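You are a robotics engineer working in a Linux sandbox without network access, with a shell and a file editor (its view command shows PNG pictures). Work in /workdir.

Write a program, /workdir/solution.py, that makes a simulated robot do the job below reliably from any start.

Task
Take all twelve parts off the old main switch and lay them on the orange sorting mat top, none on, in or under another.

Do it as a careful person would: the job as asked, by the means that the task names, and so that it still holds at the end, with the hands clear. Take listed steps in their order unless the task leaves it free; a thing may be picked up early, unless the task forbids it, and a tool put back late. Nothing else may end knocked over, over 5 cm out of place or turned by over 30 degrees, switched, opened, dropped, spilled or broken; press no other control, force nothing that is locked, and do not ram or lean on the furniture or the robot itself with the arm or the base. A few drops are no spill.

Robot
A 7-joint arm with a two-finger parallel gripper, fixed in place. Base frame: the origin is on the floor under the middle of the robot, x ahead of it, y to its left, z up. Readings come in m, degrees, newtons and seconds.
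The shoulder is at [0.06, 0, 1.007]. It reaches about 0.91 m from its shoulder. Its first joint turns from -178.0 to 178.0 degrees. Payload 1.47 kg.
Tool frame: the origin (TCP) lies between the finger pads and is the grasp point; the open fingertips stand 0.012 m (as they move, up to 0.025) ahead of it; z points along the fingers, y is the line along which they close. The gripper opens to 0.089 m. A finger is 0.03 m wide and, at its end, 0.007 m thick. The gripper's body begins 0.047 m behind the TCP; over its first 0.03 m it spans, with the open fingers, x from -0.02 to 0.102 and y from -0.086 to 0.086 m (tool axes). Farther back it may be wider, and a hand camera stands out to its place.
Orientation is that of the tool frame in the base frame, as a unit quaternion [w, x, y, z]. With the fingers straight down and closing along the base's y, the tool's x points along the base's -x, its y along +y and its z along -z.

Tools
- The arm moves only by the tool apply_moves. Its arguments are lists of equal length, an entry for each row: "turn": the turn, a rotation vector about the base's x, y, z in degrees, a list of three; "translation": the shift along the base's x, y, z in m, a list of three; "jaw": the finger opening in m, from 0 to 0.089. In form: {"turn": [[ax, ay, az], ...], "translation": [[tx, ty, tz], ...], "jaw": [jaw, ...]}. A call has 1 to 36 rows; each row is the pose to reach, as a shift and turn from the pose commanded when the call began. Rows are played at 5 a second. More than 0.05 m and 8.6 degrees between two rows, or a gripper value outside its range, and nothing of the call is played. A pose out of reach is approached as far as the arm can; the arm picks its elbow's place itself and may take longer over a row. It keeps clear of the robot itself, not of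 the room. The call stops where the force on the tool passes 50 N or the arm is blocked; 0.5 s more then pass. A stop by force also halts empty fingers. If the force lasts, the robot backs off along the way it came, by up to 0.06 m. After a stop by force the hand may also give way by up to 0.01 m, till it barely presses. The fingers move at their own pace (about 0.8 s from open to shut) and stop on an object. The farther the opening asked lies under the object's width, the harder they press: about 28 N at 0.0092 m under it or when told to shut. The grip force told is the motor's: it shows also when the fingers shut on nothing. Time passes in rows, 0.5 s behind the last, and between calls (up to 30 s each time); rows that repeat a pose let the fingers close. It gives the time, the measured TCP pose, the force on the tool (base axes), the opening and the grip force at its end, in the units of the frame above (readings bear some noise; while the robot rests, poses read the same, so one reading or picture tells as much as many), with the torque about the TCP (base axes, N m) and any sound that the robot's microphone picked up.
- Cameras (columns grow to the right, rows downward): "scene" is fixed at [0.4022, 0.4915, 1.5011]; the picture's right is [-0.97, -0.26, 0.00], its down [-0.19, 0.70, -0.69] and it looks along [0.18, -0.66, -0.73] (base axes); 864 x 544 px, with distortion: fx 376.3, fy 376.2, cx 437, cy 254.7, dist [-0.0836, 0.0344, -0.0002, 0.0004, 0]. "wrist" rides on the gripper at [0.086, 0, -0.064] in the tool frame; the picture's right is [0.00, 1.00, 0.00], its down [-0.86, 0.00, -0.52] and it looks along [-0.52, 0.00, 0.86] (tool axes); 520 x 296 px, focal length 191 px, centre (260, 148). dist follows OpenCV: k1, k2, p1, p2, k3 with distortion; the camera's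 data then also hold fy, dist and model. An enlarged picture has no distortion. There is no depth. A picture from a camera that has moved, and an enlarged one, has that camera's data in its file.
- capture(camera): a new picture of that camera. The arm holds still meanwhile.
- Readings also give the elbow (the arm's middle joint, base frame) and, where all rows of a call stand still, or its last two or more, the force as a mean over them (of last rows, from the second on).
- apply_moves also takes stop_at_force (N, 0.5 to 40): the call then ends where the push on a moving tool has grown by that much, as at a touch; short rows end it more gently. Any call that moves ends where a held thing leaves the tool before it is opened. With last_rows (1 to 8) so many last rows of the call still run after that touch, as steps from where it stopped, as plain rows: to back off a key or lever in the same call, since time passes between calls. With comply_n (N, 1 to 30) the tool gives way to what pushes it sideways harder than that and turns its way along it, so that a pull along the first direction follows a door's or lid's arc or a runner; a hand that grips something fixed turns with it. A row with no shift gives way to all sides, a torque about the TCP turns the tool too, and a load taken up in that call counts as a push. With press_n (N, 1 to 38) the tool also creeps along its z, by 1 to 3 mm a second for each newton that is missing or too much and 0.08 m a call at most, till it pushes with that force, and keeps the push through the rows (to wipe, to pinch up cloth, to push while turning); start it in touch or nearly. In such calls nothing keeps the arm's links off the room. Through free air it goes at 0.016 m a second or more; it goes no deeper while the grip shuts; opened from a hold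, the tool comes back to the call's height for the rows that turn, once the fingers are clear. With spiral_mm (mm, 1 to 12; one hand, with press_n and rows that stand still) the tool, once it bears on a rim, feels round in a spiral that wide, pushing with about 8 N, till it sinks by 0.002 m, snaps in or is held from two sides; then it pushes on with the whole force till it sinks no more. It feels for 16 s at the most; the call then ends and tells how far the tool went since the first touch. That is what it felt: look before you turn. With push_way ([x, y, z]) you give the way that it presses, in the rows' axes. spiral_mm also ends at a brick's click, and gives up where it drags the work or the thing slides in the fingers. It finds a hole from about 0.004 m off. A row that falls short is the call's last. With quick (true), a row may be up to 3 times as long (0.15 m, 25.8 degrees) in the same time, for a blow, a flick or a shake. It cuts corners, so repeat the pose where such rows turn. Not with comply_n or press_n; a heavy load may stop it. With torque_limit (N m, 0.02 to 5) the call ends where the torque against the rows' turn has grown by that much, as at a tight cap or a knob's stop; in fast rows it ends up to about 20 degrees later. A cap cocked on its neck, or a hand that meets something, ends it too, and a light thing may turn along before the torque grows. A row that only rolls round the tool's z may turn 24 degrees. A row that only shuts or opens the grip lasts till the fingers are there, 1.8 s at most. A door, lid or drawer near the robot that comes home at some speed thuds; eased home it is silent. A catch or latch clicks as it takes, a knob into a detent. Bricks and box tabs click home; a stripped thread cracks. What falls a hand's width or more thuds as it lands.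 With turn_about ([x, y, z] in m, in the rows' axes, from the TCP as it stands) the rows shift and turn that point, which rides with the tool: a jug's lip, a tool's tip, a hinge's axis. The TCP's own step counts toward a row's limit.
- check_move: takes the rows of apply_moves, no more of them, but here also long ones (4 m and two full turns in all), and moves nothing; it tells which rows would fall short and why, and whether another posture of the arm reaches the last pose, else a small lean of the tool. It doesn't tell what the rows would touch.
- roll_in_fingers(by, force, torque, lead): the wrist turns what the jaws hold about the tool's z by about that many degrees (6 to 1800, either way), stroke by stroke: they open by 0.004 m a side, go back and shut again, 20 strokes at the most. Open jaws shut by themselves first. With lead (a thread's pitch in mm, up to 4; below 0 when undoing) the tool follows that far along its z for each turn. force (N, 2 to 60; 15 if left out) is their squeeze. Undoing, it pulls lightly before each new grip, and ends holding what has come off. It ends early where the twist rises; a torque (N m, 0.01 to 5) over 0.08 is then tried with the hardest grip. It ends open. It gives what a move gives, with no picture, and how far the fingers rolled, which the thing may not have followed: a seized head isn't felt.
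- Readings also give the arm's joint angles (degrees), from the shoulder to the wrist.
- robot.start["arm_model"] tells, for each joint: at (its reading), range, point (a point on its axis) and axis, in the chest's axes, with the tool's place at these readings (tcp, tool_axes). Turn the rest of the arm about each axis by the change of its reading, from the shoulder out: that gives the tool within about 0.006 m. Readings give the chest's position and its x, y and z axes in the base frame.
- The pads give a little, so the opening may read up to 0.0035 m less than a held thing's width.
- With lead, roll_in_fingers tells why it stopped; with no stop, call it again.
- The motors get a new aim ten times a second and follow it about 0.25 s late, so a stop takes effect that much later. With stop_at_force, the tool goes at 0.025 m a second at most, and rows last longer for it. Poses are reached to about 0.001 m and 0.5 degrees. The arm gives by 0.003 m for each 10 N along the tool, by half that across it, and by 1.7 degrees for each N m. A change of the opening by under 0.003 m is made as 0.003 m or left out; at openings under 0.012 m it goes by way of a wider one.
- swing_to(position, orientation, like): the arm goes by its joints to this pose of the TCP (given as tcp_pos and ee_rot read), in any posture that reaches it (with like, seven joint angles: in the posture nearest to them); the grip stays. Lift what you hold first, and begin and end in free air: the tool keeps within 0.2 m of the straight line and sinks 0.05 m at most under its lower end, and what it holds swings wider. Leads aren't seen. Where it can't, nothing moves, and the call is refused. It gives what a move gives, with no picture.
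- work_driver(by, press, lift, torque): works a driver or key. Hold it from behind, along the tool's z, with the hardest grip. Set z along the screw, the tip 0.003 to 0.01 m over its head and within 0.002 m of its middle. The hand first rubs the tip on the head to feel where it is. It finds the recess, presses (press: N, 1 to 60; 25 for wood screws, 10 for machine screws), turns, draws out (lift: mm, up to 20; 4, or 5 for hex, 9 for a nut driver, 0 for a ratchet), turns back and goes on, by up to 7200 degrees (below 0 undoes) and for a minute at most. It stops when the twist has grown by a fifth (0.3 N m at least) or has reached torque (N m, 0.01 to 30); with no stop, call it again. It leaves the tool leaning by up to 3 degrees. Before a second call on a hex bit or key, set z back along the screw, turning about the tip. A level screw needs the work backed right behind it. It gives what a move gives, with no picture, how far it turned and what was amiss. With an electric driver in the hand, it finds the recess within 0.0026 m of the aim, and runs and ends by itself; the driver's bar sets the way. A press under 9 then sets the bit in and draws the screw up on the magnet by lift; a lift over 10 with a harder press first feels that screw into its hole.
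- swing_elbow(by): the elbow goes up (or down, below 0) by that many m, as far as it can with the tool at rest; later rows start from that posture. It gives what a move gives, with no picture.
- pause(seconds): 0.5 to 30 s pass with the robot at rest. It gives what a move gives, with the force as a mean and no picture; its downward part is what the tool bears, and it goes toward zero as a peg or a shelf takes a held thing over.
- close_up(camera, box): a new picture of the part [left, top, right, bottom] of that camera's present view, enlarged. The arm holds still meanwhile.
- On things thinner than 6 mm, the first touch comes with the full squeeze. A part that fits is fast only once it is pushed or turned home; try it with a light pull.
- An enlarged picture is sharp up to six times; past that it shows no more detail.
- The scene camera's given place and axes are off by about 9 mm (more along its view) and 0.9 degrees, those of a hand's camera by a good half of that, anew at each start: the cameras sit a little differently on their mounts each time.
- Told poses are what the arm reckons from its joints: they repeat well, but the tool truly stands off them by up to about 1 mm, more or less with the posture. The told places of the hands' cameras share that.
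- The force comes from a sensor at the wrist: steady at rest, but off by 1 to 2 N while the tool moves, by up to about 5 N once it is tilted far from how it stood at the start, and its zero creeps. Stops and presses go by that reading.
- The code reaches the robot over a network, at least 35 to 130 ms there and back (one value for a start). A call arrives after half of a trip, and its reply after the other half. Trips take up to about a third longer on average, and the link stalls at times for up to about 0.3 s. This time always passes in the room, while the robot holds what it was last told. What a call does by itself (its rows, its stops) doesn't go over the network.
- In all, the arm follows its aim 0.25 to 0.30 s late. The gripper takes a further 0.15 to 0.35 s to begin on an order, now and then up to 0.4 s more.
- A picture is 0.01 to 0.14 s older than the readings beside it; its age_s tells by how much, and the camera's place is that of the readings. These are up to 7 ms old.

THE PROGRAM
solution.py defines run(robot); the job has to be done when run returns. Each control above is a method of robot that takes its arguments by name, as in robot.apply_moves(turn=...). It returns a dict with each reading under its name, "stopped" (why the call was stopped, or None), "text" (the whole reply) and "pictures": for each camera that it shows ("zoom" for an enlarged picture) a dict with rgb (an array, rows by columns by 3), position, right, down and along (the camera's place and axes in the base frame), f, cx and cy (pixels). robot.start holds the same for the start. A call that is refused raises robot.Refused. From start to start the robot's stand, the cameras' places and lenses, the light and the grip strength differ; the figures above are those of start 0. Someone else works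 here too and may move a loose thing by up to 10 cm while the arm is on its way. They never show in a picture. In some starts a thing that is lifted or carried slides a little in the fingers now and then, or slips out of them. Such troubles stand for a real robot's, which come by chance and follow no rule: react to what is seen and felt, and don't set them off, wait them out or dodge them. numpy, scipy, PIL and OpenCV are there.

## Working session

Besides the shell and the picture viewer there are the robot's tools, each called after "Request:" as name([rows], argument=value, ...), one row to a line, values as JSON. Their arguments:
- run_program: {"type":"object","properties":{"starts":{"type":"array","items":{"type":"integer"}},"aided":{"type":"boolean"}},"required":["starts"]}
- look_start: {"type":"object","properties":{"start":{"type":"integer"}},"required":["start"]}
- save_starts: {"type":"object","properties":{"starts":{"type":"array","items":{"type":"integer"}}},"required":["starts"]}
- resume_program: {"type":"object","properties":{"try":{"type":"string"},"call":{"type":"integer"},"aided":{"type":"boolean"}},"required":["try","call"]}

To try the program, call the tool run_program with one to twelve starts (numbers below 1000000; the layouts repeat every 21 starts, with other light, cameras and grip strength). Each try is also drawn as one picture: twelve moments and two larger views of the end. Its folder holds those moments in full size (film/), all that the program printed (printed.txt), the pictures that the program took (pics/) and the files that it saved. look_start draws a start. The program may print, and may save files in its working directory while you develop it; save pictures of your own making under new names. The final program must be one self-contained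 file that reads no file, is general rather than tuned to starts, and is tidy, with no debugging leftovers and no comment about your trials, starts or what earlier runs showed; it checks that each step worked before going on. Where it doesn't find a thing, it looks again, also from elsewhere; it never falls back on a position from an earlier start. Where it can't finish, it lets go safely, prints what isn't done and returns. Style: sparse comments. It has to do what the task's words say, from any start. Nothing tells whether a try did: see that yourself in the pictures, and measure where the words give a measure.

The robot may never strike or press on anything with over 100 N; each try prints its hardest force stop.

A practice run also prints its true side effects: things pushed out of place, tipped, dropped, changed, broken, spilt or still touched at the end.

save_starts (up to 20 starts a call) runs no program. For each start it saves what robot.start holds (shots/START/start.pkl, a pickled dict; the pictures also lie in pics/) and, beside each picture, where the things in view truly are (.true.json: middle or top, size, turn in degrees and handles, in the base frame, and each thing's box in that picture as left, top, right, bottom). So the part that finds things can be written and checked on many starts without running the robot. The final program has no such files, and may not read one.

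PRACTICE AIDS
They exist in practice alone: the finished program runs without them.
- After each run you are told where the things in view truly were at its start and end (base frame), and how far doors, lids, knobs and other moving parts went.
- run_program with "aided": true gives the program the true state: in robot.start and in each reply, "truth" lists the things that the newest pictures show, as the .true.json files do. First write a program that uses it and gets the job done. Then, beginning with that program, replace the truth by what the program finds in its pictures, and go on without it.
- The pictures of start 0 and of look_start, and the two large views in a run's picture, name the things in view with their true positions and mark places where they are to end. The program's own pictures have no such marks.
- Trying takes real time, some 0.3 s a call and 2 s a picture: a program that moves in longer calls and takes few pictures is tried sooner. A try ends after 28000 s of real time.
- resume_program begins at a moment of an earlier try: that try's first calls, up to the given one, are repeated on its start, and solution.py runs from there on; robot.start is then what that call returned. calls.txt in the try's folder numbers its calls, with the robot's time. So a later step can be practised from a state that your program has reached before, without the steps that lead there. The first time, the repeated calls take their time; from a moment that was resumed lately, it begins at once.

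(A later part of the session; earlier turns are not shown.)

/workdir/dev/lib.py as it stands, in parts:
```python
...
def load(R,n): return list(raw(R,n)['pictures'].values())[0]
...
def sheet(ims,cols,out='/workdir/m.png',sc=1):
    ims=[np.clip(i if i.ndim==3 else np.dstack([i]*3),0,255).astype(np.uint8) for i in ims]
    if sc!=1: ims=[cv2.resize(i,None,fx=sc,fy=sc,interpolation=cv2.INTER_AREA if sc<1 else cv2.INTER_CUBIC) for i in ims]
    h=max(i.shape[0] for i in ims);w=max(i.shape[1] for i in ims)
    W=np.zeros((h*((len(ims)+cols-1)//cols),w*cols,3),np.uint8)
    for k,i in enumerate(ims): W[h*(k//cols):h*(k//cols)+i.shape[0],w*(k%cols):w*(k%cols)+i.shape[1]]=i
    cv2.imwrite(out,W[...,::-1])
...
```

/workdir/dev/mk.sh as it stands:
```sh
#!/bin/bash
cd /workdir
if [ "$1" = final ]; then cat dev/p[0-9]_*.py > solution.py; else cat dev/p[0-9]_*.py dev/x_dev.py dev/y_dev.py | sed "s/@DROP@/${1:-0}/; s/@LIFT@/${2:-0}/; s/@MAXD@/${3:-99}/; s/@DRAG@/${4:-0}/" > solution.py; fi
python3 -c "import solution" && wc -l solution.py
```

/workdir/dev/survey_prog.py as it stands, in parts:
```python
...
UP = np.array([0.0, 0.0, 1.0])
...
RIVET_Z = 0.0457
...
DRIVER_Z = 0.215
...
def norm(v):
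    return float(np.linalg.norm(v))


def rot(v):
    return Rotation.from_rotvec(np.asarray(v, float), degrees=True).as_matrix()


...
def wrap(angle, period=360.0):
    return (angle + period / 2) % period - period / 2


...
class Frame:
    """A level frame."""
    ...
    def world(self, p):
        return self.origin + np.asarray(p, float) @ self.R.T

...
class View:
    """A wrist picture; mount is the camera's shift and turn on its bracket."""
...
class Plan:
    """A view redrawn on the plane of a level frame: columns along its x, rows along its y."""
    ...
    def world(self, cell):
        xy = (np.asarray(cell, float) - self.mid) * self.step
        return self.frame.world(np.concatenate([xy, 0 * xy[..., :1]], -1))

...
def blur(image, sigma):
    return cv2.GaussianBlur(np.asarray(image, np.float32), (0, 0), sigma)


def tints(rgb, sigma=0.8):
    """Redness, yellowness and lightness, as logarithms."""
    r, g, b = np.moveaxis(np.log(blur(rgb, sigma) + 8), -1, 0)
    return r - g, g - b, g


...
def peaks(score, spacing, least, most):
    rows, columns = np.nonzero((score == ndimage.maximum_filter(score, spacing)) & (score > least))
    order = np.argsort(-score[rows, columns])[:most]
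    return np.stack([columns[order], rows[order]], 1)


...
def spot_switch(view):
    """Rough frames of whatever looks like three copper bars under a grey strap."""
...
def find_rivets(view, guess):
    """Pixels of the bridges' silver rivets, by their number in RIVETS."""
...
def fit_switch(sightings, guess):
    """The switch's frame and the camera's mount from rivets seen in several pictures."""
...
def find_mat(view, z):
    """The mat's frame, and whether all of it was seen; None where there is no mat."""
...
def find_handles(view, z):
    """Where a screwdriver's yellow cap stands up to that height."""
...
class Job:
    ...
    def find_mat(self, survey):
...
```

Request:
run_program(starts=[39,1067,1017,1050,1023,1028,1041,1069,1051,1046,1021,1071], aided=true)

```text
start 39: the program ran to its end; ended at 41 s after 33 calls; force stops 0; side effects: none; picture: runs/024_start39/film.png
truly, at the start (base frame, m): orange sorting mat top top [0.715, -0.285, 0.754], turned -90.0 degrees; steel strap middle [0.73, 0.0, 0.81], turned -90.0 degrees; brass terminal middle [0.703, 0.03, 0.781], turned -90.0 degrees; brass terminal middle [0.703, 0.0, 0.781], turned -90.0 degrees; brass terminal middle [0.703, -0.03, 0.781], turned -90.0 degrees; brass terminal middle [0.757, 0.03, 0.781], turned -90.0 degrees; brass terminal middle [0.757, 0.0, 0.781], turned -90.0 degrees; brass terminal middle [0.757, -0.03, 0.781], turned -90.0 degrees; copper bridge middle [0.73, 0.03, 0.788], turned -90.0 degrees; copper bridge middle [0.73, 0.0, 0.788], turned -90.0 degrees; copper bridge middle [0.73, -0.03, 0.788], turned -90.0 degrees; strap screw middle [0.73, 0.053, 0.808], turned -90.0 degrees; strap screw middle [0.73, -0.053, 0.808], turned -90.0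 degrees; yellow cross screwdriver middle [0.733, 0.176, 0.862], turned -109.0 degrees
truly, at the end (base frame, m): orange sorting mat top top [0.715, -0.285, 0.754], turned -90.0 degrees; steel strap middle [0.73, 0.0, 0.81], turned -90.0 degrees; brass terminal middle [0.703, 0.03, 0.781], turned -90.0 degrees; brass terminal middle [0.703, 0.0, 0.781], turned -90.0 degrees; brass terminal middle [0.703, -0.03, 0.781], turned -90.0 degrees; brass terminal middle [0.757, 0.03, 0.781], turned -90.0 degrees; brass terminal middle [0.757, 0.0, 0.781], turned -90.0 degrees; brass terminal middle [0.757, -0.03, 0.781], turned -90.0 degrees; copper bridge middle [0.73, 0.03, 0.788], turned -90.0 degrees; copper bridge middle [0.73, 0.0, 0.788], turned -90.0 degrees; copper bridge middle [0.73, -0.03, 0.788], turned -90.0 degrees; strap screw middle [0.73, 0.053, 0.808], turned -90.0 degrees; strap screw middle [0.73, -0.053, 0.808], turned -90.0 degrees

start 1067: the program ran to its end; ended at 39 s after 33 calls; force stops 0; side effects: none; picture: runs/024_start1067/film.png
truly, at the start (base frame, m): orange sorting mat top top [0.665, -0.235, 0.754], turned -90.0 degrees; steel strap middle [0.68, 0.05, 0.81], turned -90.0 degrees; brass terminal middle [0.653, 0.08, 0.781], turned -90.0 degrees; brass terminal middle [0.653, 0.05, 0.781], turned -90.0 degrees; brass terminal middle [0.653, 0.02, 0.781], turned -90.0 degrees; brass terminal middle [0.707, 0.08, 0.781], turned -90.0 degrees; brass terminal middle [0.707, 0.05, 0.781], turned -90.0 degrees; brass terminal middle [0.707, 0.02, 0.781], turned -90.0 degrees; copper bridge middle [0.68, 0.08, 0.788], turned -90.0 degrees; copper bridge middle [0.68, 0.05, 0.788], turned -90.0 degrees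; copper bridge middle [0.68, 0.02, 0.788], turned -90.0 degrees; yellow cross screwdriver middle [0.683, 0.226, 0.862], turned -109.0 degrees
truly, at the end (base frame, m): orange sorting mat top top [0.665, -0.235, 0.754], turned -90.0 degrees; steel strap middle [0.68, 0.05, 0.81], turned -90.0 degrees; brass terminal middle [0.653, 0.08, 0.781], turned -90.0 degrees; brass terminal middle [0.653, 0.05, 0.781], turned -90.0 degrees; brass terminal middle [0.653, 0.02, 0.781], turned -90.0 degrees; brass terminal middle [0.707, 0.08, 0.781], turned -90.0 degrees; brass terminal middle [0.707, 0.05, 0.781], turned -90.0 degrees; brass terminal middle [0.707, 0.02, 0.781], turned -90.0 degrees; copper bridge middle [0.68, 0.08, 0.788], turned -90.0 degrees; copper bridge middle [0.68, 0.05, 0.788], turned -90.0 degrees; copper bridge middle [0.68, 0.02, 0.788], turned -90.0 degrees; strap screw middle [0.68, 0.103, 0.808], turned -90.0 degrees; strap screw middle [0.68, -0.003, 0.808], turned -90.0 degrees

start 1017: the program ran to its end; ended at 40 s after 33 calls; force stops 0; side effects: none; picture: runs/024_start1017/film.png
truly, at the start (base frame, m): orange sorting mat top top [0.615, -0.235, 0.754], turned -90.0 degrees; steel strap middle [0.63, 0.05, 0.81], turned -90.0 degrees; brass terminal middle [0.603, 0.08, 0.781], turned -90.0 degrees; brass terminal middle [0.603, 0.05, 0.781], turned -90.0 degrees; brass terminal middle [0.603, 0.02, 0.781], turned -90.0 degrees; brass terminal middle [0.657, 0.08, 0.781], turned -90.0 degrees; brass terminal middle [0.657, 0.05, 0.781], turned -90.0 degrees; brass terminal middle [0.657, 0.02, 0.781], turned -90.0 degrees; copper bridge middle [0.63, 0.08, 0.788], turned -90.0 degrees; copper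 bridge middle [0.63, 0.05, 0.788], turned -90.0 degrees; copper bridge middle [0.63, 0.02, 0.788], turned -90.0 degrees; strap screw middle [0.63, 0.103, 0.808], turned -90.0 degrees
truly, at the end (base frame, m): orange sorting mat top top [0.615, -0.235, 0.754], turned -90.0 degrees; steel strap middle [0.63, 0.05, 0.81], turned -90.0 degrees; brass terminal middle [0.603, 0.08, 0.781], turned -90.0 degrees; brass terminal middle [0.603, 0.05, 0.781], turned -90.0 degrees; brass terminal middle [0.603, 0.02, 0.781], turned -90.0 degrees; brass terminal middle [0.657, 0.08, 0.781], turned -90.0 degrees; brass terminal middle [0.657, 0.05, 0.781], turned -90.0 degrees; brass terminal middle [0.657, 0.02, 0.781], turned -90.0 degrees; copper bridge middle [0.63, 0.08, 0.788], turned -90.0 degrees; copper bridge middle [0.63, 0.05, 0.788], turned -90.0 degrees; copper bridge middle [0.63, 0.02, 0.788], turned -90.0 degrees; strap screw middle [0.63, 0.103, 0.808], turned -90.0 degrees; strap screw middle [0.63, -0.003, 0.808], turned -90.0 degrees

start 1050: the program ran to its end; ended at 36 s after 33 calls; force stops 0; side effects: none; picture: runs/024_start1050/film.png
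truly, at the start (base frame, m): orange sorting mat top top [0.715, -0.185, 0.754], turned -90.0 degrees; steel strap middle [0.73, 0.1, 0.81], turned -90.0 degrees; brass terminal middle [0.703, 0.13, 0.781], turned -90.0 degrees; brass terminal middle [0.703, 0.1, 0.781], turned -90.0 degrees; brass terminal middle [0.703, 0.07, 0.781], turned -90.0 degrees; brass terminal middle [0.757, 0.13, 0.781], turned -90.0 degrees; brass terminal middle [0.757, 0.1, 0.781], turned -90.0 degrees; brass terminal middle [0.757, 0.07, 0.781], turned -90.0 degrees; copper bridge middle [0.73, 0.13, 0.788], turned -90.0 degrees; copper bridge middle [0.73, 0.1, 0.788], turned -90.0 degrees; copper bridge middle [0.73, 0.07, 0.788], turned -90.0 degrees; strap screw middle [0.73, 0.153, 0.808], turned -90.0 degrees; strap screw middle [0.73, 0.047, 0.808], turned -90.0 degrees
truly, at the end (base frame, m): orange sorting mat top top [0.715, -0.185, 0.754], turned -90.0 degrees; steel strap middle [0.73, 0.1, 0.81], turned -90.0 degrees; brass terminal middle [0.703, 0.13, 0.781], turned -90.0 degrees; brass terminal middle [0.703, 0.1, 0.781], turned -90.0 degrees; brass terminal middle [0.703, 0.07, 0.781], turned -90.0 degrees; brass terminal middle [0.757, 0.13, 0.781], turned -90.0 degrees; brass terminal middle [0.757, 0.1, 0.781], turned -90.0 degrees; brass terminal middle [0.757, 0.07, 0.781], turned -90.0 degrees; copper bridge middle [0.73, 0.13, 0.788], turned -90.0 degrees; copper bridge middle [0.73, 0.1, 0.788], turned -90.0 degrees; copper bridge middle [0.73, 0.07, 0.788], turned -90.0 degrees; strap screw middle [0.73, 0.153, 0.808], turned -90.0 degrees; strap screw middle [0.73, 0.047, 0.808], turned -90.0 degrees

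start 1023: the program ran to its end; ended at 38 s after 33 calls; force stops 0; side effects: none; picture: runs/024_start1023/film.png
truly, at the start (base frame, m): orange sorting mat top top [0.565, -0.285, 0.754], turned -90.0 degrees; steel strap middle [0.58, 0.0, 0.81], turned -90.0 degrees; brass terminal middle [0.553, 0.03, 0.781], turned -90.0 degrees; brass terminal middle [0.553, 0.0, 0.781], turned -90.0 degrees; brass terminal middle [0.553, -0.03, 0.781], turned -90.0 degrees; brass terminal middle [0.607, 0.03, 0.781], turned -90.0 degrees; brass terminal middle [0.607, 0.0, 0.781], turned -90.0 degrees; brass terminal middle [0.607, -0.03, 0.781], turned -90.0 degrees; copper bridge middle [0.58, 0.03, 0.788], turned -90.0 degrees; copper bridge middle [0.58, 0.0, 0.788], turned -90.0 degrees; copper bridge middle [0.58, -0.03, 0.788], turned -90.0 degrees; strap screw middle [0.58, 0.053, 0.808], turned -90.0 degrees; strap screw middle [0.58, -0.053, 0.808], turned -90.0 degrees; yellow cross screwdriver middle [0.583, 0.176, 0.862], turned -109.0 degrees
truly, at the end (base frame, m): orange sorting mat top top [0.565, -0.285, 0.754], turned -90.0 degrees; steel strap middle [0.58, 0.0, 0.81], turned -90.0 degrees; brass terminal middle [0.553, 0.03, 0.781], turned -90.0 degrees; brass terminal middle [0.553, 0.0, 0.781], turned -90.0 degrees; brass terminal middle [0.553, -0.03, 0.781], turned -90.0 degrees; brass terminal middle [0.607, 0.03, 0.781], turned -90.0 degrees; brass terminal middle [0.607, 0.0, 0.781], turned -90.0 degrees; brass terminal middle [0.607, -0.03, 0.781], turned -90.0 degrees; copper bridge middle [0.58, 0.03, 0.788], turned -90.0 degrees; copper bridge middle [0.58, 0.0, 0.788], turned -90.0 degrees; copper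 bridge middle [0.58, -0.03, 0.788], turned -90.0 degrees; strap screw middle [0.58, 0.053, 0.808], turned -90.0 degrees; strap screw middle [0.58, -0.053, 0.808], turned -90.0 degrees

start 1028: the program ran to its end; ended at 40 s after 33 calls; force stops 0; side effects: none; picture: runs/024_start1028/film.png
truly, at the start (base frame, m): orange sorting mat top top [0.615, -0.235, 0.754], turned -90.0 degrees; steel strap middle [0.63, 0.05, 0.81], turned -90.0 degrees; brass terminal middle [0.603, 0.08, 0.781], turned -90.0 degrees; brass terminal middle [0.603, 0.05, 0.781], turned -90.0 degrees; brass terminal middle [0.603, 0.02, 0.781], turned -90.0 degrees; brass terminal middle [0.657, 0.08, 0.781], turned -90.0 degrees; brass terminal middle [0.657, 0.05, 0.781], turned -90.0 degrees; brass terminal middle [0.657, 0.02, 0.781], turned -90.0 degrees; copper bridge middle [0.63, 0.08, 0.788], turned -90.0 degrees; copper bridge middle [0.63, 0.05, 0.788], turned -90.0 degrees; copper bridge middle [0.63, 0.02, 0.788], turned -90.0 degrees; strap screw middle [0.63, 0.103, 0.808], turned -90.0 degrees; strap screw middle [0.63, -0.003, 0.808], turned -90.0 degrees
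truly, at the end (base frame, m): orange sorting mat top top [0.615, -0.235, 0.754], turned -90.0 degrees; steel strap middle [0.63, 0.05, 0.81], turned -90.0 degrees; brass terminal middle [0.603, 0.08, 0.781], turned -90.0 degrees; brass terminal middle [0.603, 0.05, 0.781], turned -90.0 degrees; brass terminal middle [0.603, 0.02, 0.781], turned -90.0 degrees; brass terminal middle [0.657, 0.08, 0.781], turned -90.0 degrees; brass terminal middle [0.657, 0.05, 0.781], turned -90.0 degrees; brass terminal middle [0.657, 0.02, 0.781], turned -90.0 degrees; copper bridge middle [0.63, 0.08, 0.788], turned -90.0 degrees; copper bridge middle [0.63, 0.05, 0.788], turned -90.0 degrees; copper bridge middle [0.63, 0.02, 0.788], turned -90.0 degrees; strap screw middle [0.63, 0.103, 0.808], turned -90.0 degrees; strap screw middle [0.63, -0.003, 0.808], turned -90.0 degrees

start 1041: the program ran to its end; ended at 38 s after 33 calls; force stops 0; side effects: none; picture: runs/024_start1041/film.png
truly, at the start (base frame, m): orange sorting mat top top [0.615, -0.335, 0.754], turned -90.0 degrees; steel strap middle [0.63, -0.05, 0.81], turned -90.0 degrees; brass terminal middle [0.603, -0.02, 0.781], turned -90.0 degrees; brass terminal middle [0.603, -0.05, 0.781], turned -90.0 degrees; brass terminal middle [0.603, -0.08, 0.781], turned -90.0 degrees; brass terminal middle [0.657, -0.02, 0.781], turned -90.0 degrees; brass terminal middle [0.657, -0.05, 0.781], turned -90.0 degrees; brass terminal middle [0.657, -0.08, 0.781], turned -90.0 degrees; copper bridge middle [0.63, -0.02, 0.788], turned -90.0 degrees; copper bridge middle [0.63, -0.05, 0.788], turned -90.0 degrees; copper bridge middle [0.63, -0.08, 0.788], turned -90.0 degrees; strap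 screw middle [0.63, 0.003, 0.808], turned -90.0 degrees; strap screw middle [0.63, -0.103, 0.808], turned -90.0 degrees
truly, at the end (base frame, m): orange sorting mat top top [0.615, -0.335, 0.754], turned -90.0 degrees; steel strap middle [0.63, -0.05, 0.81], turned -90.0 degrees; brass terminal middle [0.603, -0.02, 0.781], turned -90.0 degrees; brass terminal middle [0.603, -0.05, 0.781], turned -90.0 degrees; brass terminal middle [0.603, -0.08, 0.781], turned -90.0 degrees; brass terminal middle [0.657, -0.02, 0.781], turned -90.0 degrees; brass terminal middle [0.657, -0.05, 0.781], turned -90.0 degrees; brass terminal middle [0.657, -0.08, 0.781], turned -90.0 degrees; copper bridge middle [0.63, -0.02, 0.788], turned -90.0 degrees; copper bridge middle [0.63, -0.05, 0.788], turned -90.0 degrees; copper bridge middle [0.63, -0.08, 0.788], turned -90.0 degrees; strap screw middle [0.63, 0.003, 0.808], turned -90.0 degrees; strap screw middle [0.63, -0.103, 0.808], turned -90.0 degrees

start 1069: the program ran to its end; ended at 39 s after 33 calls; force stops 0; side effects: none; picture: runs/024_start1069/film.png
truly, at the start (base frame, m): orange sorting mat top top [0.565, -0.185, 0.754], turned -90.0 degrees; steel strap middle [0.58, 0.1, 0.81], turned -90.0 degrees; brass terminal middle [0.553, 0.13, 0.781], turned -90.0 degrees; brass terminal middle [0.553, 0.1, 0.781], turned -90.0 degrees; brass terminal middle [0.553, 0.07, 0.781], turned -90.0 degrees; brass terminal middle [0.607, 0.13, 0.781], turned -90.0 degrees; brass terminal middle [0.607, 0.1, 0.781], turned -90.0 degrees; brass terminal middle [0.607, 0.07, 0.781], turned -90.0 degrees; copper bridge middle [0.58, 0.13, 0.788], turned -90.0 degrees; copper bridge middle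 [0.58, 0.1, 0.788], turned -90.0 degrees; copper bridge middle [0.58, 0.07, 0.788], turned -90.0 degrees; strap screw middle [0.58, 0.153, 0.808], turned -90.0 degrees; strap screw middle [0.58, 0.047, 0.808], turned -90.0 degrees; yellow cross screwdriver middle [0.583, 0.276, 0.862], turned -109.0 degrees
truly, at the end (base frame, m): orange sorting mat top top [0.565, -0.185, 0.754], turned -90.0 degrees; steel strap middle [0.58, 0.1, 0.81], turned -90.0 degrees; brass terminal middle [0.553, 0.13, 0.781], turned -90.0 degrees; brass terminal middle [0.553, 0.1, 0.781], turned -90.0 degrees; brass terminal middle [0.553, 0.07, 0.781], turned -90.0 degrees; brass terminal middle [0.607, 0.13, 0.781], turned -90.0 degrees; brass terminal middle [0.607, 0.1, 0.781], turned -90.0 degrees; brass terminal middle [0.607, 0.07, 0.781], turned -90.0 degrees; copper bridge middle [0.58, 0.13, 0.788], turned -90.0 degrees; copper bridge middle [0.58, 0.1, 0.788], turned -90.0 degrees; copper bridge middle [0.58, 0.07, 0.788], turned -90.0 degrees; strap screw middle [0.58, 0.153, 0.808], turned -90.0 degrees; strap screw middle [0.58, 0.047, 0.808], turned -90.0 degrees

start 1051: the program ran to its end; ended at 41 s after 33 calls; force stops 0; side effects: none; picture: runs/024_start1051/film.png
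truly, at the start (base frame, m): orange sorting mat top top [0.615, -0.335, 0.754], turned -90.0 degrees; steel strap middle [0.63, -0.05, 0.81], turned -90.0 degrees; brass terminal middle [0.603, -0.02, 0.781], turned -90.0 degrees; brass terminal middle [0.603, -0.05, 0.781], turned -90.0 degrees; brass terminal middle [0.603, -0.08, 0.781], turned -90.0 degrees; brass terminal middle [0.657, -0.02, 0.781], turned -90.0 degrees; brass terminal middle [0.657, -0.05, 0.781], turned -90.0 degrees; brass terminal middle [0.657, -0.08, 0.781], turned -90.0 degrees; copper bridge middle [0.63, -0.02, 0.788], turned -90.0 degrees; copper bridge middle [0.63, -0.05, 0.788], turned -90.0 degrees; copper bridge middle [0.63, -0.08, 0.788], turned -90.0 degrees; strap screw middle [0.63, 0.003, 0.808], turned -90.0 degrees; strap screw middle [0.63, -0.103, 0.808], turned -90.0 degrees; yellow cross screwdriver middle [0.633, 0.126, 0.862], turned -109.0 degrees
truly, at the end (base frame, m): orange sorting mat top top [0.615, -0.335, 0.754], turned -90.0 degrees; steel strap middle [0.63, -0.05, 0.81], turned -90.0 degrees; brass terminal middle [0.603, -0.02, 0.781], turned -90.0 degrees; brass terminal middle [0.603, -0.05, 0.781], turned -90.0 degrees; brass terminal middle [0.603, -0.08, 0.781], turned -90.0 degrees; brass terminal middle [0.657, -0.02, 0.781], turned -90.0 degrees; brass terminal middle [0.657, -0.05, 0.781], turned -90.0 degrees; brass terminal middle [0.657, -0.08, 0.781], turned -90.0 degrees; copper bridge middle [0.63, -0.02, 0.788], turned -90.0 degrees; copper bridge middle [0.63, -0.05, 0.788], turned -90.0 degrees; copper bridge middle [0.63, -0.08, 0.788], turned -90.0 degrees; strap screw middle [0.63, 0.003, 0.808], turned -90.0 degrees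; strap screw middle [0.63, -0.103, 0.808], turned -90.0 degrees

start 1046: the program ran to its end; ended at 39 s after 33 calls; force stops 0; side effects: none; picture: runs/024_start1046/film.png
truly, at the start (base frame, m): orange sorting mat top top [0.665, -0.235, 0.754], turned -90.0 degrees; steel strap middle [0.68, 0.05, 0.81], turned -90.0 degrees; brass terminal middle [0.653, 0.08, 0.781], turned -90.0 degrees; brass terminal middle [0.653, 0.05, 0.781], turned -90.0 degrees; brass terminal middle [0.653, 0.02, 0.781], turned -90.0 degrees; brass terminal middle [0.707, 0.08, 0.781], turned -90.0 degrees; brass terminal middle [0.707, 0.05, 0.781], turned -90.0 degrees; brass terminal middle [0.707, 0.02, 0.781], turned -90.0 degrees; copper bridge middle [0.68, 0.08, 0.788], turned -90.0 degrees; copper bridge middle [0.68, 0.05, 0.788], turned -90.0 degrees; copper bridge middle [0.68, 0.02, 0.788], turned -90.0 degrees; strap screw middle [0.68, 0.103, 0.808], turned -90.0 degrees; strap screw middle [0.68, -0.003, 0.808], turned -90.0 degrees; yellow cross screwdriver middle [0.683, 0.226, 0.862], turned -109.0 degrees
truly, at the end (base frame, m): orange sorting mat top top [0.665, -0.235, 0.754], turned -90.0 degrees; steel strap middle [0.68, 0.05, 0.81], turned -90.0 degrees; brass terminal middle [0.653, 0.08, 0.781], turned -90.0 degrees; brass terminal middle [0.653, 0.05, 0.781], turned -90.0 degrees; brass terminal middle [0.653, 0.02, 0.781], turned -90.0 degrees; brass terminal middle [0.707, 0.08, 0.781], turned -90.0 degrees; brass terminal middle [0.707, 0.05, 0.781], turned -90.0 degrees; brass terminal middle [0.707, 0.02, 0.781], turned -90.0 degrees; copper bridge middle [0.68, 0.08, 0.788], turned -90.0 degrees; copper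 bridge middle [0.68, 0.05, 0.788], turned -90.0 degrees; copper bridge middle [0.68, 0.02, 0.788], turned -90.0 degrees; strap screw middle [0.68, 0.103, 0.808], turned -90.0 degrees; strap screw middle [0.68, -0.003, 0.808], turned -90.0 degrees

start 1021: the program ran to its end; ended at 40 s after 33 calls; force stops 0; side effects: none; picture: runs/024_start1021/film.png
truly, at the start (base frame, m): orange sorting mat top top [0.665, -0.185, 0.754], turned -90.0 degrees; steel strap middle [0.68, 0.1, 0.81], turned -90.0 degrees; brass terminal middle [0.653, 0.13, 0.781], turned -90.0 degrees; brass terminal middle [0.653, 0.1, 0.781], turned -90.0 degrees; brass terminal middle [0.653, 0.07, 0.781], turned -90.0 degrees; brass terminal middle [0.707, 0.13, 0.781], turned -90.0 degrees; brass terminal middle [0.707, 0.1, 0.781], turned -90.0 degrees; brass terminal middle [0.707, 0.07, 0.781], turned -90.0 degrees; copper bridge middle [0.68, 0.13, 0.788], turned -90.0 degrees; copper bridge middle [0.68, 0.1, 0.788], turned -90.0 degrees; copper bridge middle [0.68, 0.07, 0.788], turned -90.0 degrees; strap screw middle [0.68, 0.153, 0.808], turned -90.0 degrees; strap screw middle [0.68, 0.047, 0.808], turned -90.0 degrees; yellow cross screwdriver middle [0.683, 0.276, 0.862], turned -109.0 degrees
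truly, at the end (base frame, m): orange sorting mat top top [0.665, -0.185, 0.754], turned -90.0 degrees; steel strap middle [0.68, 0.1, 0.81], turned -90.0 degrees; brass terminal middle [0.653, 0.13, 0.781], turned -90.0 degrees; brass terminal middle [0.653, 0.1, 0.781], turned -90.0 degrees; brass terminal middle [0.653, 0.07, 0.781], turned -90.0 degrees; brass terminal middle [0.707, 0.13, 0.781], turned -90.0 degrees; brass terminal middle [0.707, 0.1, 0.781], turned -90.0 degrees; brass terminal middle [0.707, 0.07, 0.781], turned -90.0 degrees; copper bridge middle [0.68, 0.13, 0.788], turned -90.0 degrees; copper bridge middle [0.68, 0.1, 0.788], turned -90.0 degrees; copper bridge middle [0.68, 0.07, 0.788], turned -90.0 degrees; strap screw middle [0.68, 0.153, 0.808], turned -90.0 degrees; strap screw middle [0.68, 0.047, 0.808], turned -90.0 degrees

start 1071: the program ran to its end; ended at 40 s after 33 calls; force stops 0; side effects: none; picture: runs/024_start1071/film.png
truly, at the start (base frame, m): orange sorting mat top top [0.715, -0.185, 0.754], turned -90.0 degrees; steel strap middle [0.73, 0.1, 0.81], turned -90.0 degrees; brass terminal middle [0.703, 0.13, 0.781], turned -90.0 degrees; brass terminal middle [0.703, 0.1, 0.781], turned -90.0 degrees; brass terminal middle [0.703, 0.07, 0.781], turned -90.0 degrees; brass terminal middle [0.757, 0.13, 0.781], turned -90.0 degrees; brass terminal middle [0.757, 0.1, 0.781], turned -90.0 degrees; brass terminal middle [0.757, 0.07, 0.781], turned -90.0 degrees; copper bridge middle [0.73, 0.13, 0.788], turned -90.0 degrees; copper bridge middle [0.73, 0.1, 0.788], turned -90.0 degrees; copper bridge middle [0.73, 0.07, 0.788], turned -90.0 degrees
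truly, at the end (base frame, m): orange sorting mat top top [0.715, -0.185, 0.754], turned -90.0 degrees; steel strap middle [0.73, 0.1, 0.81], turned -90.0 degrees; brass terminal middle [0.703, 0.13, 0.781], turned -90.0 degrees; brass terminal middle [0.703, 0.1, 0.781], turned -90.0 degrees; brass terminal middle [0.703, 0.07, 0.781], turned -90.0 degrees; brass terminal middle [0.757, 0.13, 0.781], turned -90.0 degrees; brass terminal middle [0.757, 0.1, 0.781], turned -90.0 degrees; brass terminal middle [0.757, 0.07, 0.781], turned -90.0 degrees; copper bridge middle [0.73, 0.13, 0.788], turned -90.0 degrees; copper bridge middle [0.73, 0.1, 0.788], turned -90.0 degrees; copper bridge middle [0.73, 0.07, 0.788], turned -90.0 degrees; strap screw middle [0.73, 0.153, 0.808], turned -90.0 degrees; strap screw middle [0.73, 0.047, 0.808], turned -90.0 degrees
```

```bash
cd /workdir && dev/mk.sh final; export OMP_NUM_THREADS=1 && cat > dev/sv.py <<'E'
import sys; sys.path.insert(0,'dev')
from lib import *
SS=[(.73,.1),(.63,-.05),(.68,.1),(.73,-.05),(.58,0),(.68,0),(.68,.05),(.73,0),(.58,.1),(.63,.05),(.73,.05)]
def S_of(s): return np.r_[SS[s%21%11],.75]
def sets(old=True):
    out=[]
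    for f in sorted(glob.glob('runs/*/survey.pkl')):
        s=int(f.split('start')[1].split('/')[0]); o=pickle.load(open(f,'rb')); out.append((s,o))
    if old:
        for f in sorted(glob.glob('runs/*/base.pkl'))[::-1]:
            s=int(f.split('start')[1].split('/')[0])
            if s in [k for k,_ in out]: continue
            b=pickle.load(open(f,'rb'))
            if 'stations' not in b or len(b['stations'])!=7: continue
            out.append((s,dict(look=[b['survey']]+([b['again']] if 'again' in b else []),stations=b['stations'][:5])))
    return out
if __name__=='__main__':
  for s,o in sets(False):
    S=S_of(s); line=f'{s:5d} spot '
    for p in o['look']:
        fr=spot_switch(View(p,np.zeros(6)))
        ok=[k for k,f in enumerate(fr) if norm(f.origin-S)<0.04 and abs(wrap(f.yaw,180))<25]
        line+=f"{ok[0] if ok else '-'}/{len(fr)} "
    sights=[(st[2][0][1],find_rivets(View(st[2][0][1],np.zeros(6)),Frame(S))) for st in o['stations']]
    line+=' riv '+''.join(str(len(r)) for _,r in sights)
    sights=[x for x in sights if x[1]]
    if sights:
        f,m,e=fit_switch(sights,Frame(S)); line+=f' err {((f.origin-S)*1e3).round(1)} {f.yaw:.2f} res {e:.2f}'
    else: m=np.zeros(6)
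    mt=find_mat(View(o['mat'],m),.754); line+=' mat '+(f'{((mt[0].origin-S-[-.015,-.285,0])[:2]*1e3).round()} {mt[1]}' if mt else 'None')
    line+=' '+''.join('y' if find_mat(View(p,m),.754) else '-' for p in o['look'])
    H=[find_handles(View(o['look'][k],m),.75+DRIVER_Z-.01) for k in (0,5)]
    line+=f' H {[len(h) for h in H]} '+str([((b-S)[:2]*1e3).round().tolist() for a in H[0] for b in H[1] if norm(a-b)<.02])
    print(line)
  sheet([o['stations'][k][2][0][1]['rgb'][:,110:410] for s,o in sets(False)[:6] for k in range(5)],5,sc=0.9)
E
python3 dev/sv.py
```

```text
1246 solution.pyTraceback (most recent call last):
  File "/workdir/dev/sv.py", line 20, in <module>
    for p in o['look']:
             ~^^^^^^^^
KeyError: 'look'
```

View /workdir/m.png

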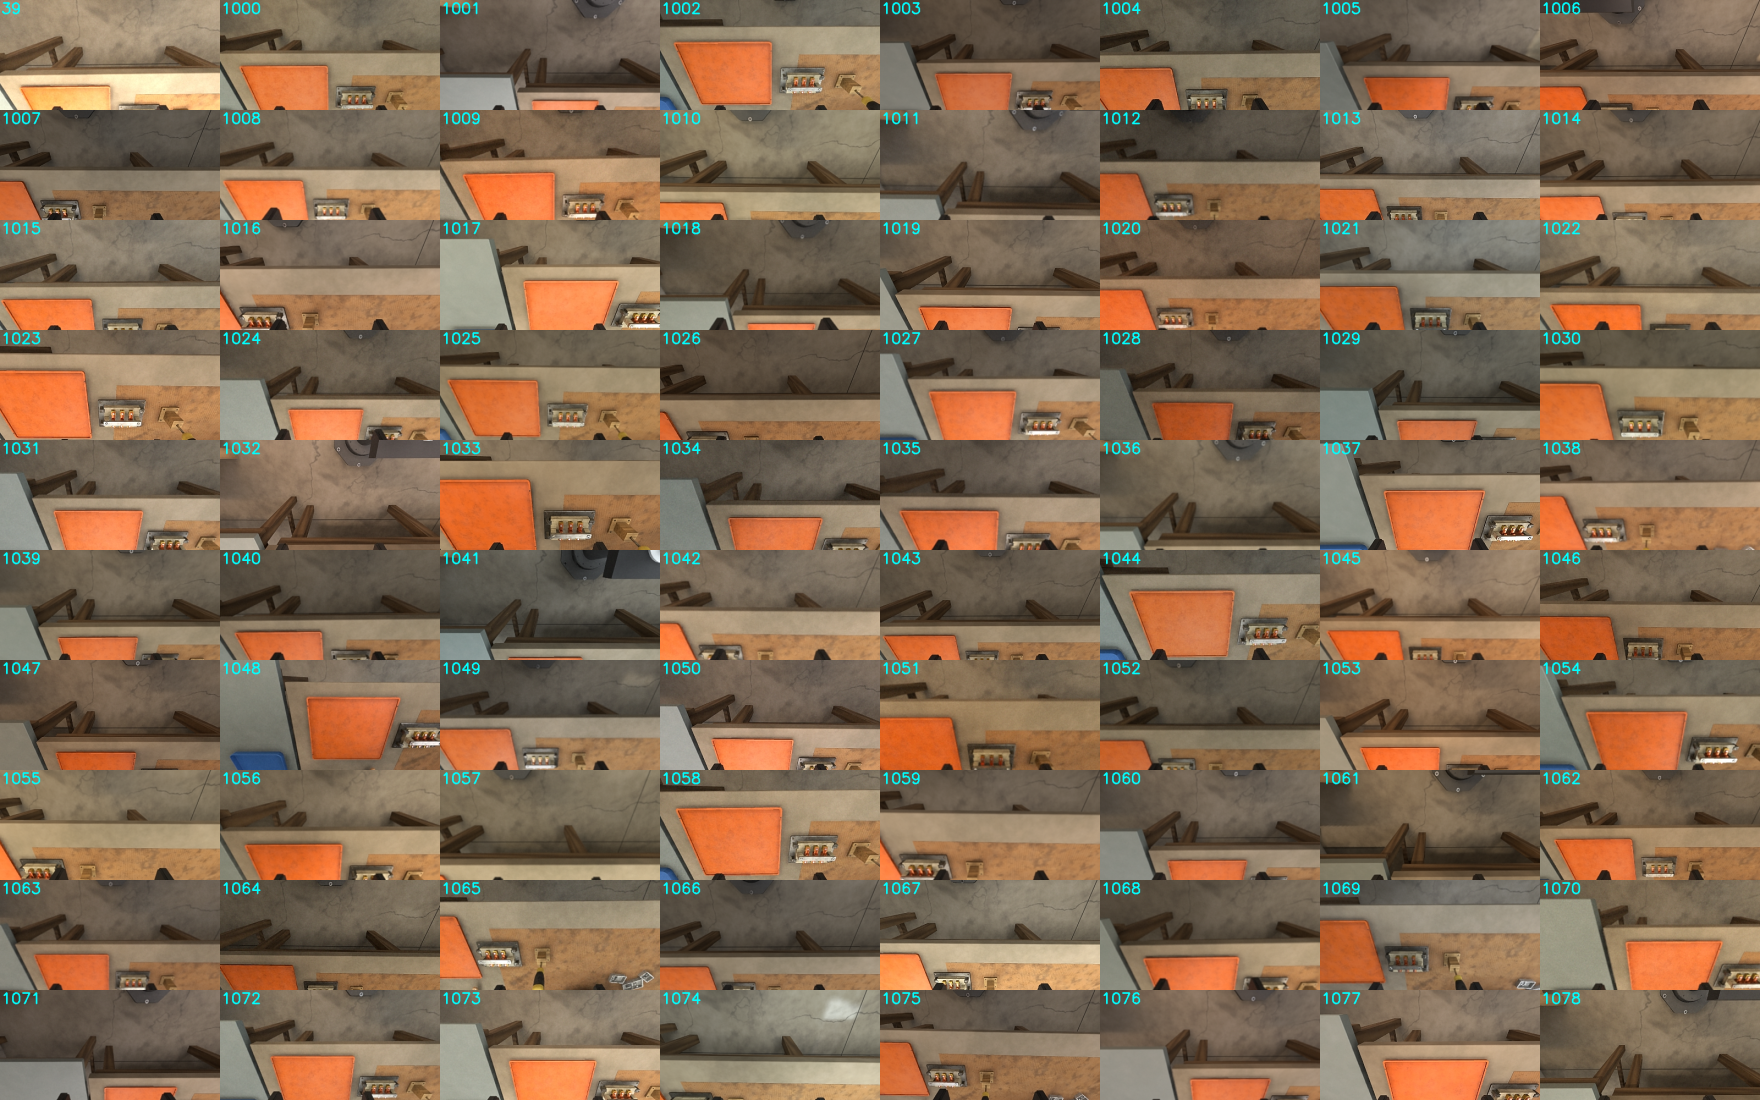

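```bash
cd /workdir && export OMP_NUM_THREADS=1 && sed -i "s#runs/\*/survey.pkl#runs/024*/survey.pkl#" dev/sv.py && python3 dev/sv.py
```

```text
 1017 spot 0/1 -/1 -/1 -/1 0/1 0/1  riv 66066 err [-0.2  0.1 -0.2] 0.00 res 0.23 mat [-1. -1.] True yyyyyy H [2, 1] [[4.0, 179.0]]
 1021 spot 0/1 0/1 0/1 0/1 0/1 0/1  riv 65666 err [ 0.7 -0.3  1.7] -0.21 res 0.21 mat [ 1. -0.] True yyyyyy H [2, 1] [[5.0, 180.0]]
 1023 spot -/1 -/1 -/1 -/1 -/1 0/1  riv 66566 err [0.4 0.8 1.2] -0.09 res 0.21 mat [-1.  2.] True yyyyyy H [1, 1] [[5.0, 181.0]]
 1028 spot 0/1 0/1 0/1 -/1 0/1 0/1  riv 65666 err [-0.5 -0.2 -0.1] -0.05 res 0.21 mat [-0. -0.] True yyyyyy H [1, 1] [[4.0, 179.0]]
 1041 spot -/1 -/1 -/1 -/1 -/1 0/1  riv 66066 err [-1.1 -1.2  0.2] -0.16 res 0.27 mat [-2. -1.] True yyyyyy H [1, 1] [[3.0, 179.0]]
 1046 spot -/1 -/1 -/1 -/1 0/1 0/1  riv 65666 err [ 0.6 -0.3 -0.1] -0.19 res 0.34 mat [ 1. -2.] True yyyyyy H [1, 1] [[5.0, 180.0]]
 1050 spot -/1 0/1 0/1 0/1 -/0 -/1  riv 65666 err [-0.3 -0.4  0.5] 0.02 res 0.19 mat [-0.  1.] True yyyyyy H [1, 1] [[4.0, 179.0]]
 1051 spot 0/1 -/1 0/1 -/1 0/1 -/1  riv 65666 err [ 1.  -0.3 -0.4] -0.05 res 0.30 mat [ 2. -1.] True yyyyyy H [1, 1] [[4.0, 181.0]]
 1067 spot 0/1 -/1 0/1 0/1 0/1 0/1  riv 65666 err [ 0.3 -0.8  0.5] 0.04 res 0.23 mat [-2. -2.] True yyyyyy H [1, 1] [[5.0, 179.0]]
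 1069 spot -/1 0/1 0/1 -/1 -/1 0/1  riv 65660 err [1.8 0.1 0.6] -0.05 res 0.19 mat [ 2. -1.] True yyyyyy H [1, 1] [[6.0, 181.0]]
 1071 spot -/1 0/1 0/1 0/1 -/0 -/1  riv 65666 err [-0.4  0.7  1. ] 0.05 res 0.31 mat [-2.  0.] True yyyyyy H [1, 1] [[4.0, 181.0]]
   39 spot -/0 -/2 1/2 0/1 -/0 0/1  riv 60566 err [1.8 0.7 0.7] 0.11 res 0.19 mat None -----y H [0, 1] []
```

```bash
cd /workdir && export OMP_NUM_THREADS=1 && cat > dev/t40.py <<'E'
import sys; sys.path.insert(0,'dev')
from sv import *
D=dict(sets(False)); ims=[]
for s in (39,1023,1041,1069,1017):
    o=D[s]; S=S_of(s)
    for p in o['look']:
        v=View(p,np.zeros(6)); fr=spot_switch(v)
        print(s,[(((f.origin-S)*1e3).round().tolist(),f.yaw) for f in fr])
        ims.append(Plan(v,Frame(S+RIVET_Z*UP,-90),(.11,.08),.0008).rgb[::-1])
sheet(ims,6)
E
python3 dev/t40.py
```

```text
39 []
39 [([-16.0, -32.0, 63.0], 60.0), ([66.0, 5.0, -10.0], -50.0)]
39 [([-38.0, 19.0, 28.0], 0.0), ([3.0, 25.0, 28.0], 10.0)]
39 [([4.0, 4.0, -10.0], 10.0)]
39 []
39 [([-26.0, -3.0, -10.0], 10.0)]
1023 [([-14.0, 1.0, -52.0], 0.0)]
1023 [([-3.0, 21.0, -51.0], 0.0)]
1023 [([-9.0, -23.0, -51.0], 0.0)]
1023 [([-22.0, 3.0, -52.0], 0.0)]
1023 [([2.0, 2.0, -51.0], 0.0)]
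1023 [([-7.0, 1.0, -10.0], 0.0)]
1041 [([-14.0, -3.0, -56.0], 0.0)]
1041 [([-4.0, 12.0, -55.0], 0.0)]
1041 [([-10.0, -28.0, -55.0], 0.0)]
1041 [([-19.0, -5.0, -55.0], 0.0)]
1041 [([0.0, -3.0, -55.0], 0.0)]
1041 [([-15.0, 2.0, -14.0], 0.0)]
1069 [([2.0, 13.0, -52.0], 0.0)]
1069 [([10.0, 3.0, -10.0], 0.0)]
1069 [([7.0, 3.0, -10.0], 0.0)]
1069 [([-5.0, 15.0, -51.0], 0.0)]
1069 [([21.0, 14.0, -51.0], 0.0)]
1069 [([6.0, 1.0, -9.0], 0.0)]
1017 [([-3.0, -1.0, -10.0], 10.0)]
1017 [([6.0, 25.0, -51.0], 0.0)]
1017 [([6.0, -23.0, -51.0], 0.0)]
1017 [([-8.0, 3.0, -51.0], 0.0)]
1017 [([1.0, 2.0, -10.0], 0.0)]
1017 [([-2.0, 0.0, -11.0], 0.0)]
```

View /workdir/m.png

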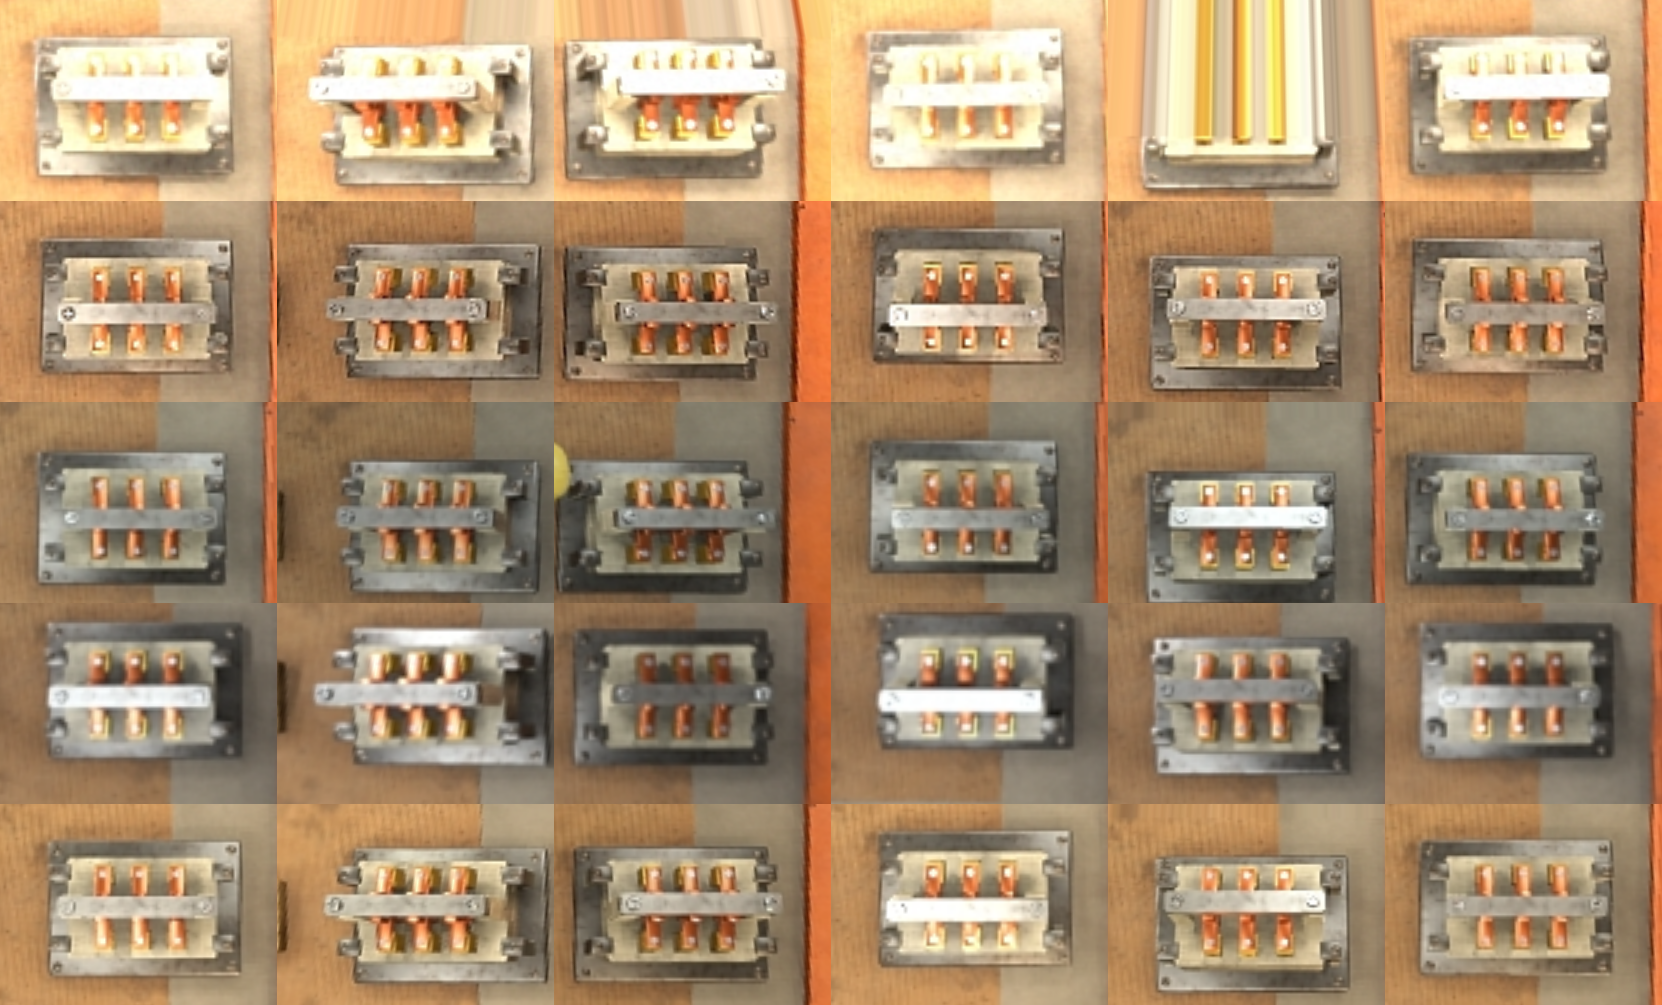

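```bash
cd /workdir && export OMP_NUM_THREADS=1 && grep -n "FIXTURE" -A6 dev/p4_model.py | head -30; cat > dev/t41.py <<'E'
import sys; sys.path.insert(0,'dev')
from sv import *
def over(p,g):
    q=dict(p); q['rgb']=np.clip(np.asarray(p['rgb'])*g,0,255).astype(np.uint8); return q
def spot2(view):
    depth, step = 0.45, 0.003
    plan = Plan(view, Frame(view.position - depth * UP), (0.5, 0.6), step)
    colour = sum(tints(plan.rgb)[:2])*plan.seen
    cells = np.stack(np.meshgrid(*[np.arange(-40, 41)] * 2), -1) * step
    trials = list(itertools.product(np.geomspace(0.7, 1.4, 11), np.arange(-90, 90, 10)))
    scores=[]
    for scale, yaw in trials:
        x, y = np.moveaxis(abs(cells @ rot([0, 0, yaw])[:2, :2]) / scale, -1, 0)
        plate = np.float32((x < 0.05) & (y < 0.072))
        bars = (x < 0.034) & (y < 0.04) & (abs(wrap(y, 0.03)) < 0.007)
        look = blur((x > 0.009) * (bars + W * ((x < 0.04) & (y < 0.058))), 1)
        look = plate * (look - np.average(look, weights=plate))
        mean, square = [cv2.filter2D(image, -1, plate / plate.sum()) for image in (colour, colour ** 2)]
        scores.append(cv2.filter2D(colour, -1, look / norm(look) / norm(plate)) / np.sqrt(abs(square - mean ** 2) + 0.03 ** 2))
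    best, which = np.max(scores, 0), np.argmax(scores, 0)
    frames = []
    for u, v in peaks(best, 31, 0.1, 3):
        scale, yaw = trials[which[v, u]]
        point = view.position + (plan.world((u, v)) - view.position) / scale
        frames.append((Frame(point - RIVET_Z * UP, yaw),best[v,u]))
    return frames
if __name__=='__main__':
  W=float(sys.argv[1])
  D=dict(sets(False))
  for s,g in [(39,1),(39,1.15),(1067,1.3),(1017,1.6),(1069,1),(1041,1),(1051,1),(1050,1)]:
    o=D[s]; S=S_of(s); line=f'{s} {g} '; t=time.time()
    for p in o['look']:
        fr=spot2(View(over(p,g),np.zeros(6)))
        ok=[(c,norm(f.origin-S),f.yaw) for f,c in fr if norm(f.origin-S)<0.07 and abs(wrap(f.yaw,180))<25]
        bad=[c for f,c in fr if not(norm(f.origin-S)<0.07 and abs(wrap(f.yaw,180))<25)]
        line+=(f'{ok[0][0]:.2f}({ok[0][1]*1e3:2.0f},{ok[0][2]:.0f})' if ok else '----------')+f'/{max(bad,default=0):.2f}  '
    print(line,round((time.time()-t)/6,1))
E
python3 dev/t41.py 0.3 > /tmp/a & python3 dev/t41.py 0.6 > /tmp/b; wait; cat /tmp/a /tmp/b
```

```text
70:FIXTURE = [(0, 0, 0.060, 0.085, 0.008), (0, 0, 0.042, 0.063, 0.030)]
71:FIXTURE += [(x, y, 0.008, 0.008, 0.033) for x in (-0.03, 0.03) for y in (-0.067, 0.067)]
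72:FIXTURE += [(0, y, 0.0095, 0.0085, 0.056) for y in (-0.053, 0.053)]
73:FIXTURE += [(x, y, 0.0085, 0.0075, 0.020) for x in (-0.027, 0.027) for y in (-0.03, 0, 0.03)]
74:FIXTURE += [(0, y, 0.0095, 0.005, 0.020) for y in (-0.03, 0, 0.03)]
75-
76-SEATED, LOOSE, LOST, LAID = "still in the switch", "lying astray", "not found", "on the mat"
77-PATIENCE = 3
78-
79-
80-class Part:
39 1 ----------/0.56  0.50(24,0)/0.53  ----------/0.55  0.63(44,10)/0.64  ----------/0.56  ----------/0.54   5.3
39 1.15 0.50(47,0)/0.63  0.49(55,0)/0.57  0.54(51,0)/0.58  ----------/0.65  ----------/0.56  ----------/0.54   6.1
1067 1.3 0.62(45,10)/0.53  0.65(54,0)/0.52  0.51(48,0)/0.48  0.66(43,10)/0.52  ----------/0.63  0.61(46,0)/0.51   5.1
1017 1.6 ----------/0.71  0.74(44,0)/0.55  0.65(45,0)/0.49  ----------/0.60  ----------/0.59  ----------/0.73   4.8
1069 1 0.82(13,0)/0.50  0.74(49,0)/0.48  0.91(13,0)/0.55  0.68(44,0)/0.52  0.83(48,0)/0.48  0.86(12,0)/0.54   5.1
1041 1 0.91(49,0)/0.48  0.87(48,0)/0.49  0.83(50,0)/0.48  0.82(50,0)/0.53  0.66(47,0)/0.50  0.90(19,0)/0.51   5.1
1051 1 0.83(44,0)/0.52  0.79(44,0)/0.51  0.79(52,0)/0.52  0.72(44,0)/0.51  0.62(48,0)/0.52  0.84(47,0)/0.56   4.7
1050 1 0.75(47,0)/0.50  0.61(30,0)/0.53  0.61(22,0)/0.55  0.88(12,0)/0.55  ----------/0.53  0.62(12,0)/0.53   4.9
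39 1 ----------/0.57  0.52(24,0)/0.55  0.51(29,0)/0.55  ----------/0.64  ----------/0.59  ----------/0.52   5.2
39 1.15 0.52(49,0)/0.65  0.51(55,0)/0.57  0.56(51,0)/0.58  ----------/0.65  ----------/0.60  ----------/0.53   6.3
1067 1.3 0.62(46,0)/0.55  0.64(54,0)/0.54  0.52(48,0)/0.49  ----------/0.68  ----------/0.62  0.61(46,0)/0.55   5.5
1017 1.6 ----------/0.73  ----------/0.72  0.65(45,0)/0.54  ----------/0.62  ----------/0.60  ----------/0.76   4.6
1069 1 0.80(13,0)/0.53  0.76(49,0)/0.53  0.88(44,0)/0.55  0.66(44,0)/0.53  0.81(48,0)/0.51  0.84(12,0)/0.56   4.9
1041 1 0.90(49,0)/0.50  0.86(48,0)/0.54  0.83(50,0)/0.55  0.80(50,0)/0.54  0.64(47,0)/0.49  0.88(49,0)/0.53   5.1
1051 1 0.83(44,0)/0.52  0.80(44,0)/0.55  0.77(52,0)/0.53  0.73(44,0)/0.51  0.59(48,0)/0.52  0.82(47,0)/0.55   4.8
1050 1 0.74(47,0)/0.53  0.62(32,0)/0.54  0.62(22,0)/0.57  0.87(12,0)/0.57  ----------/0.57  0.61(46,0)/0.55   4.9
```

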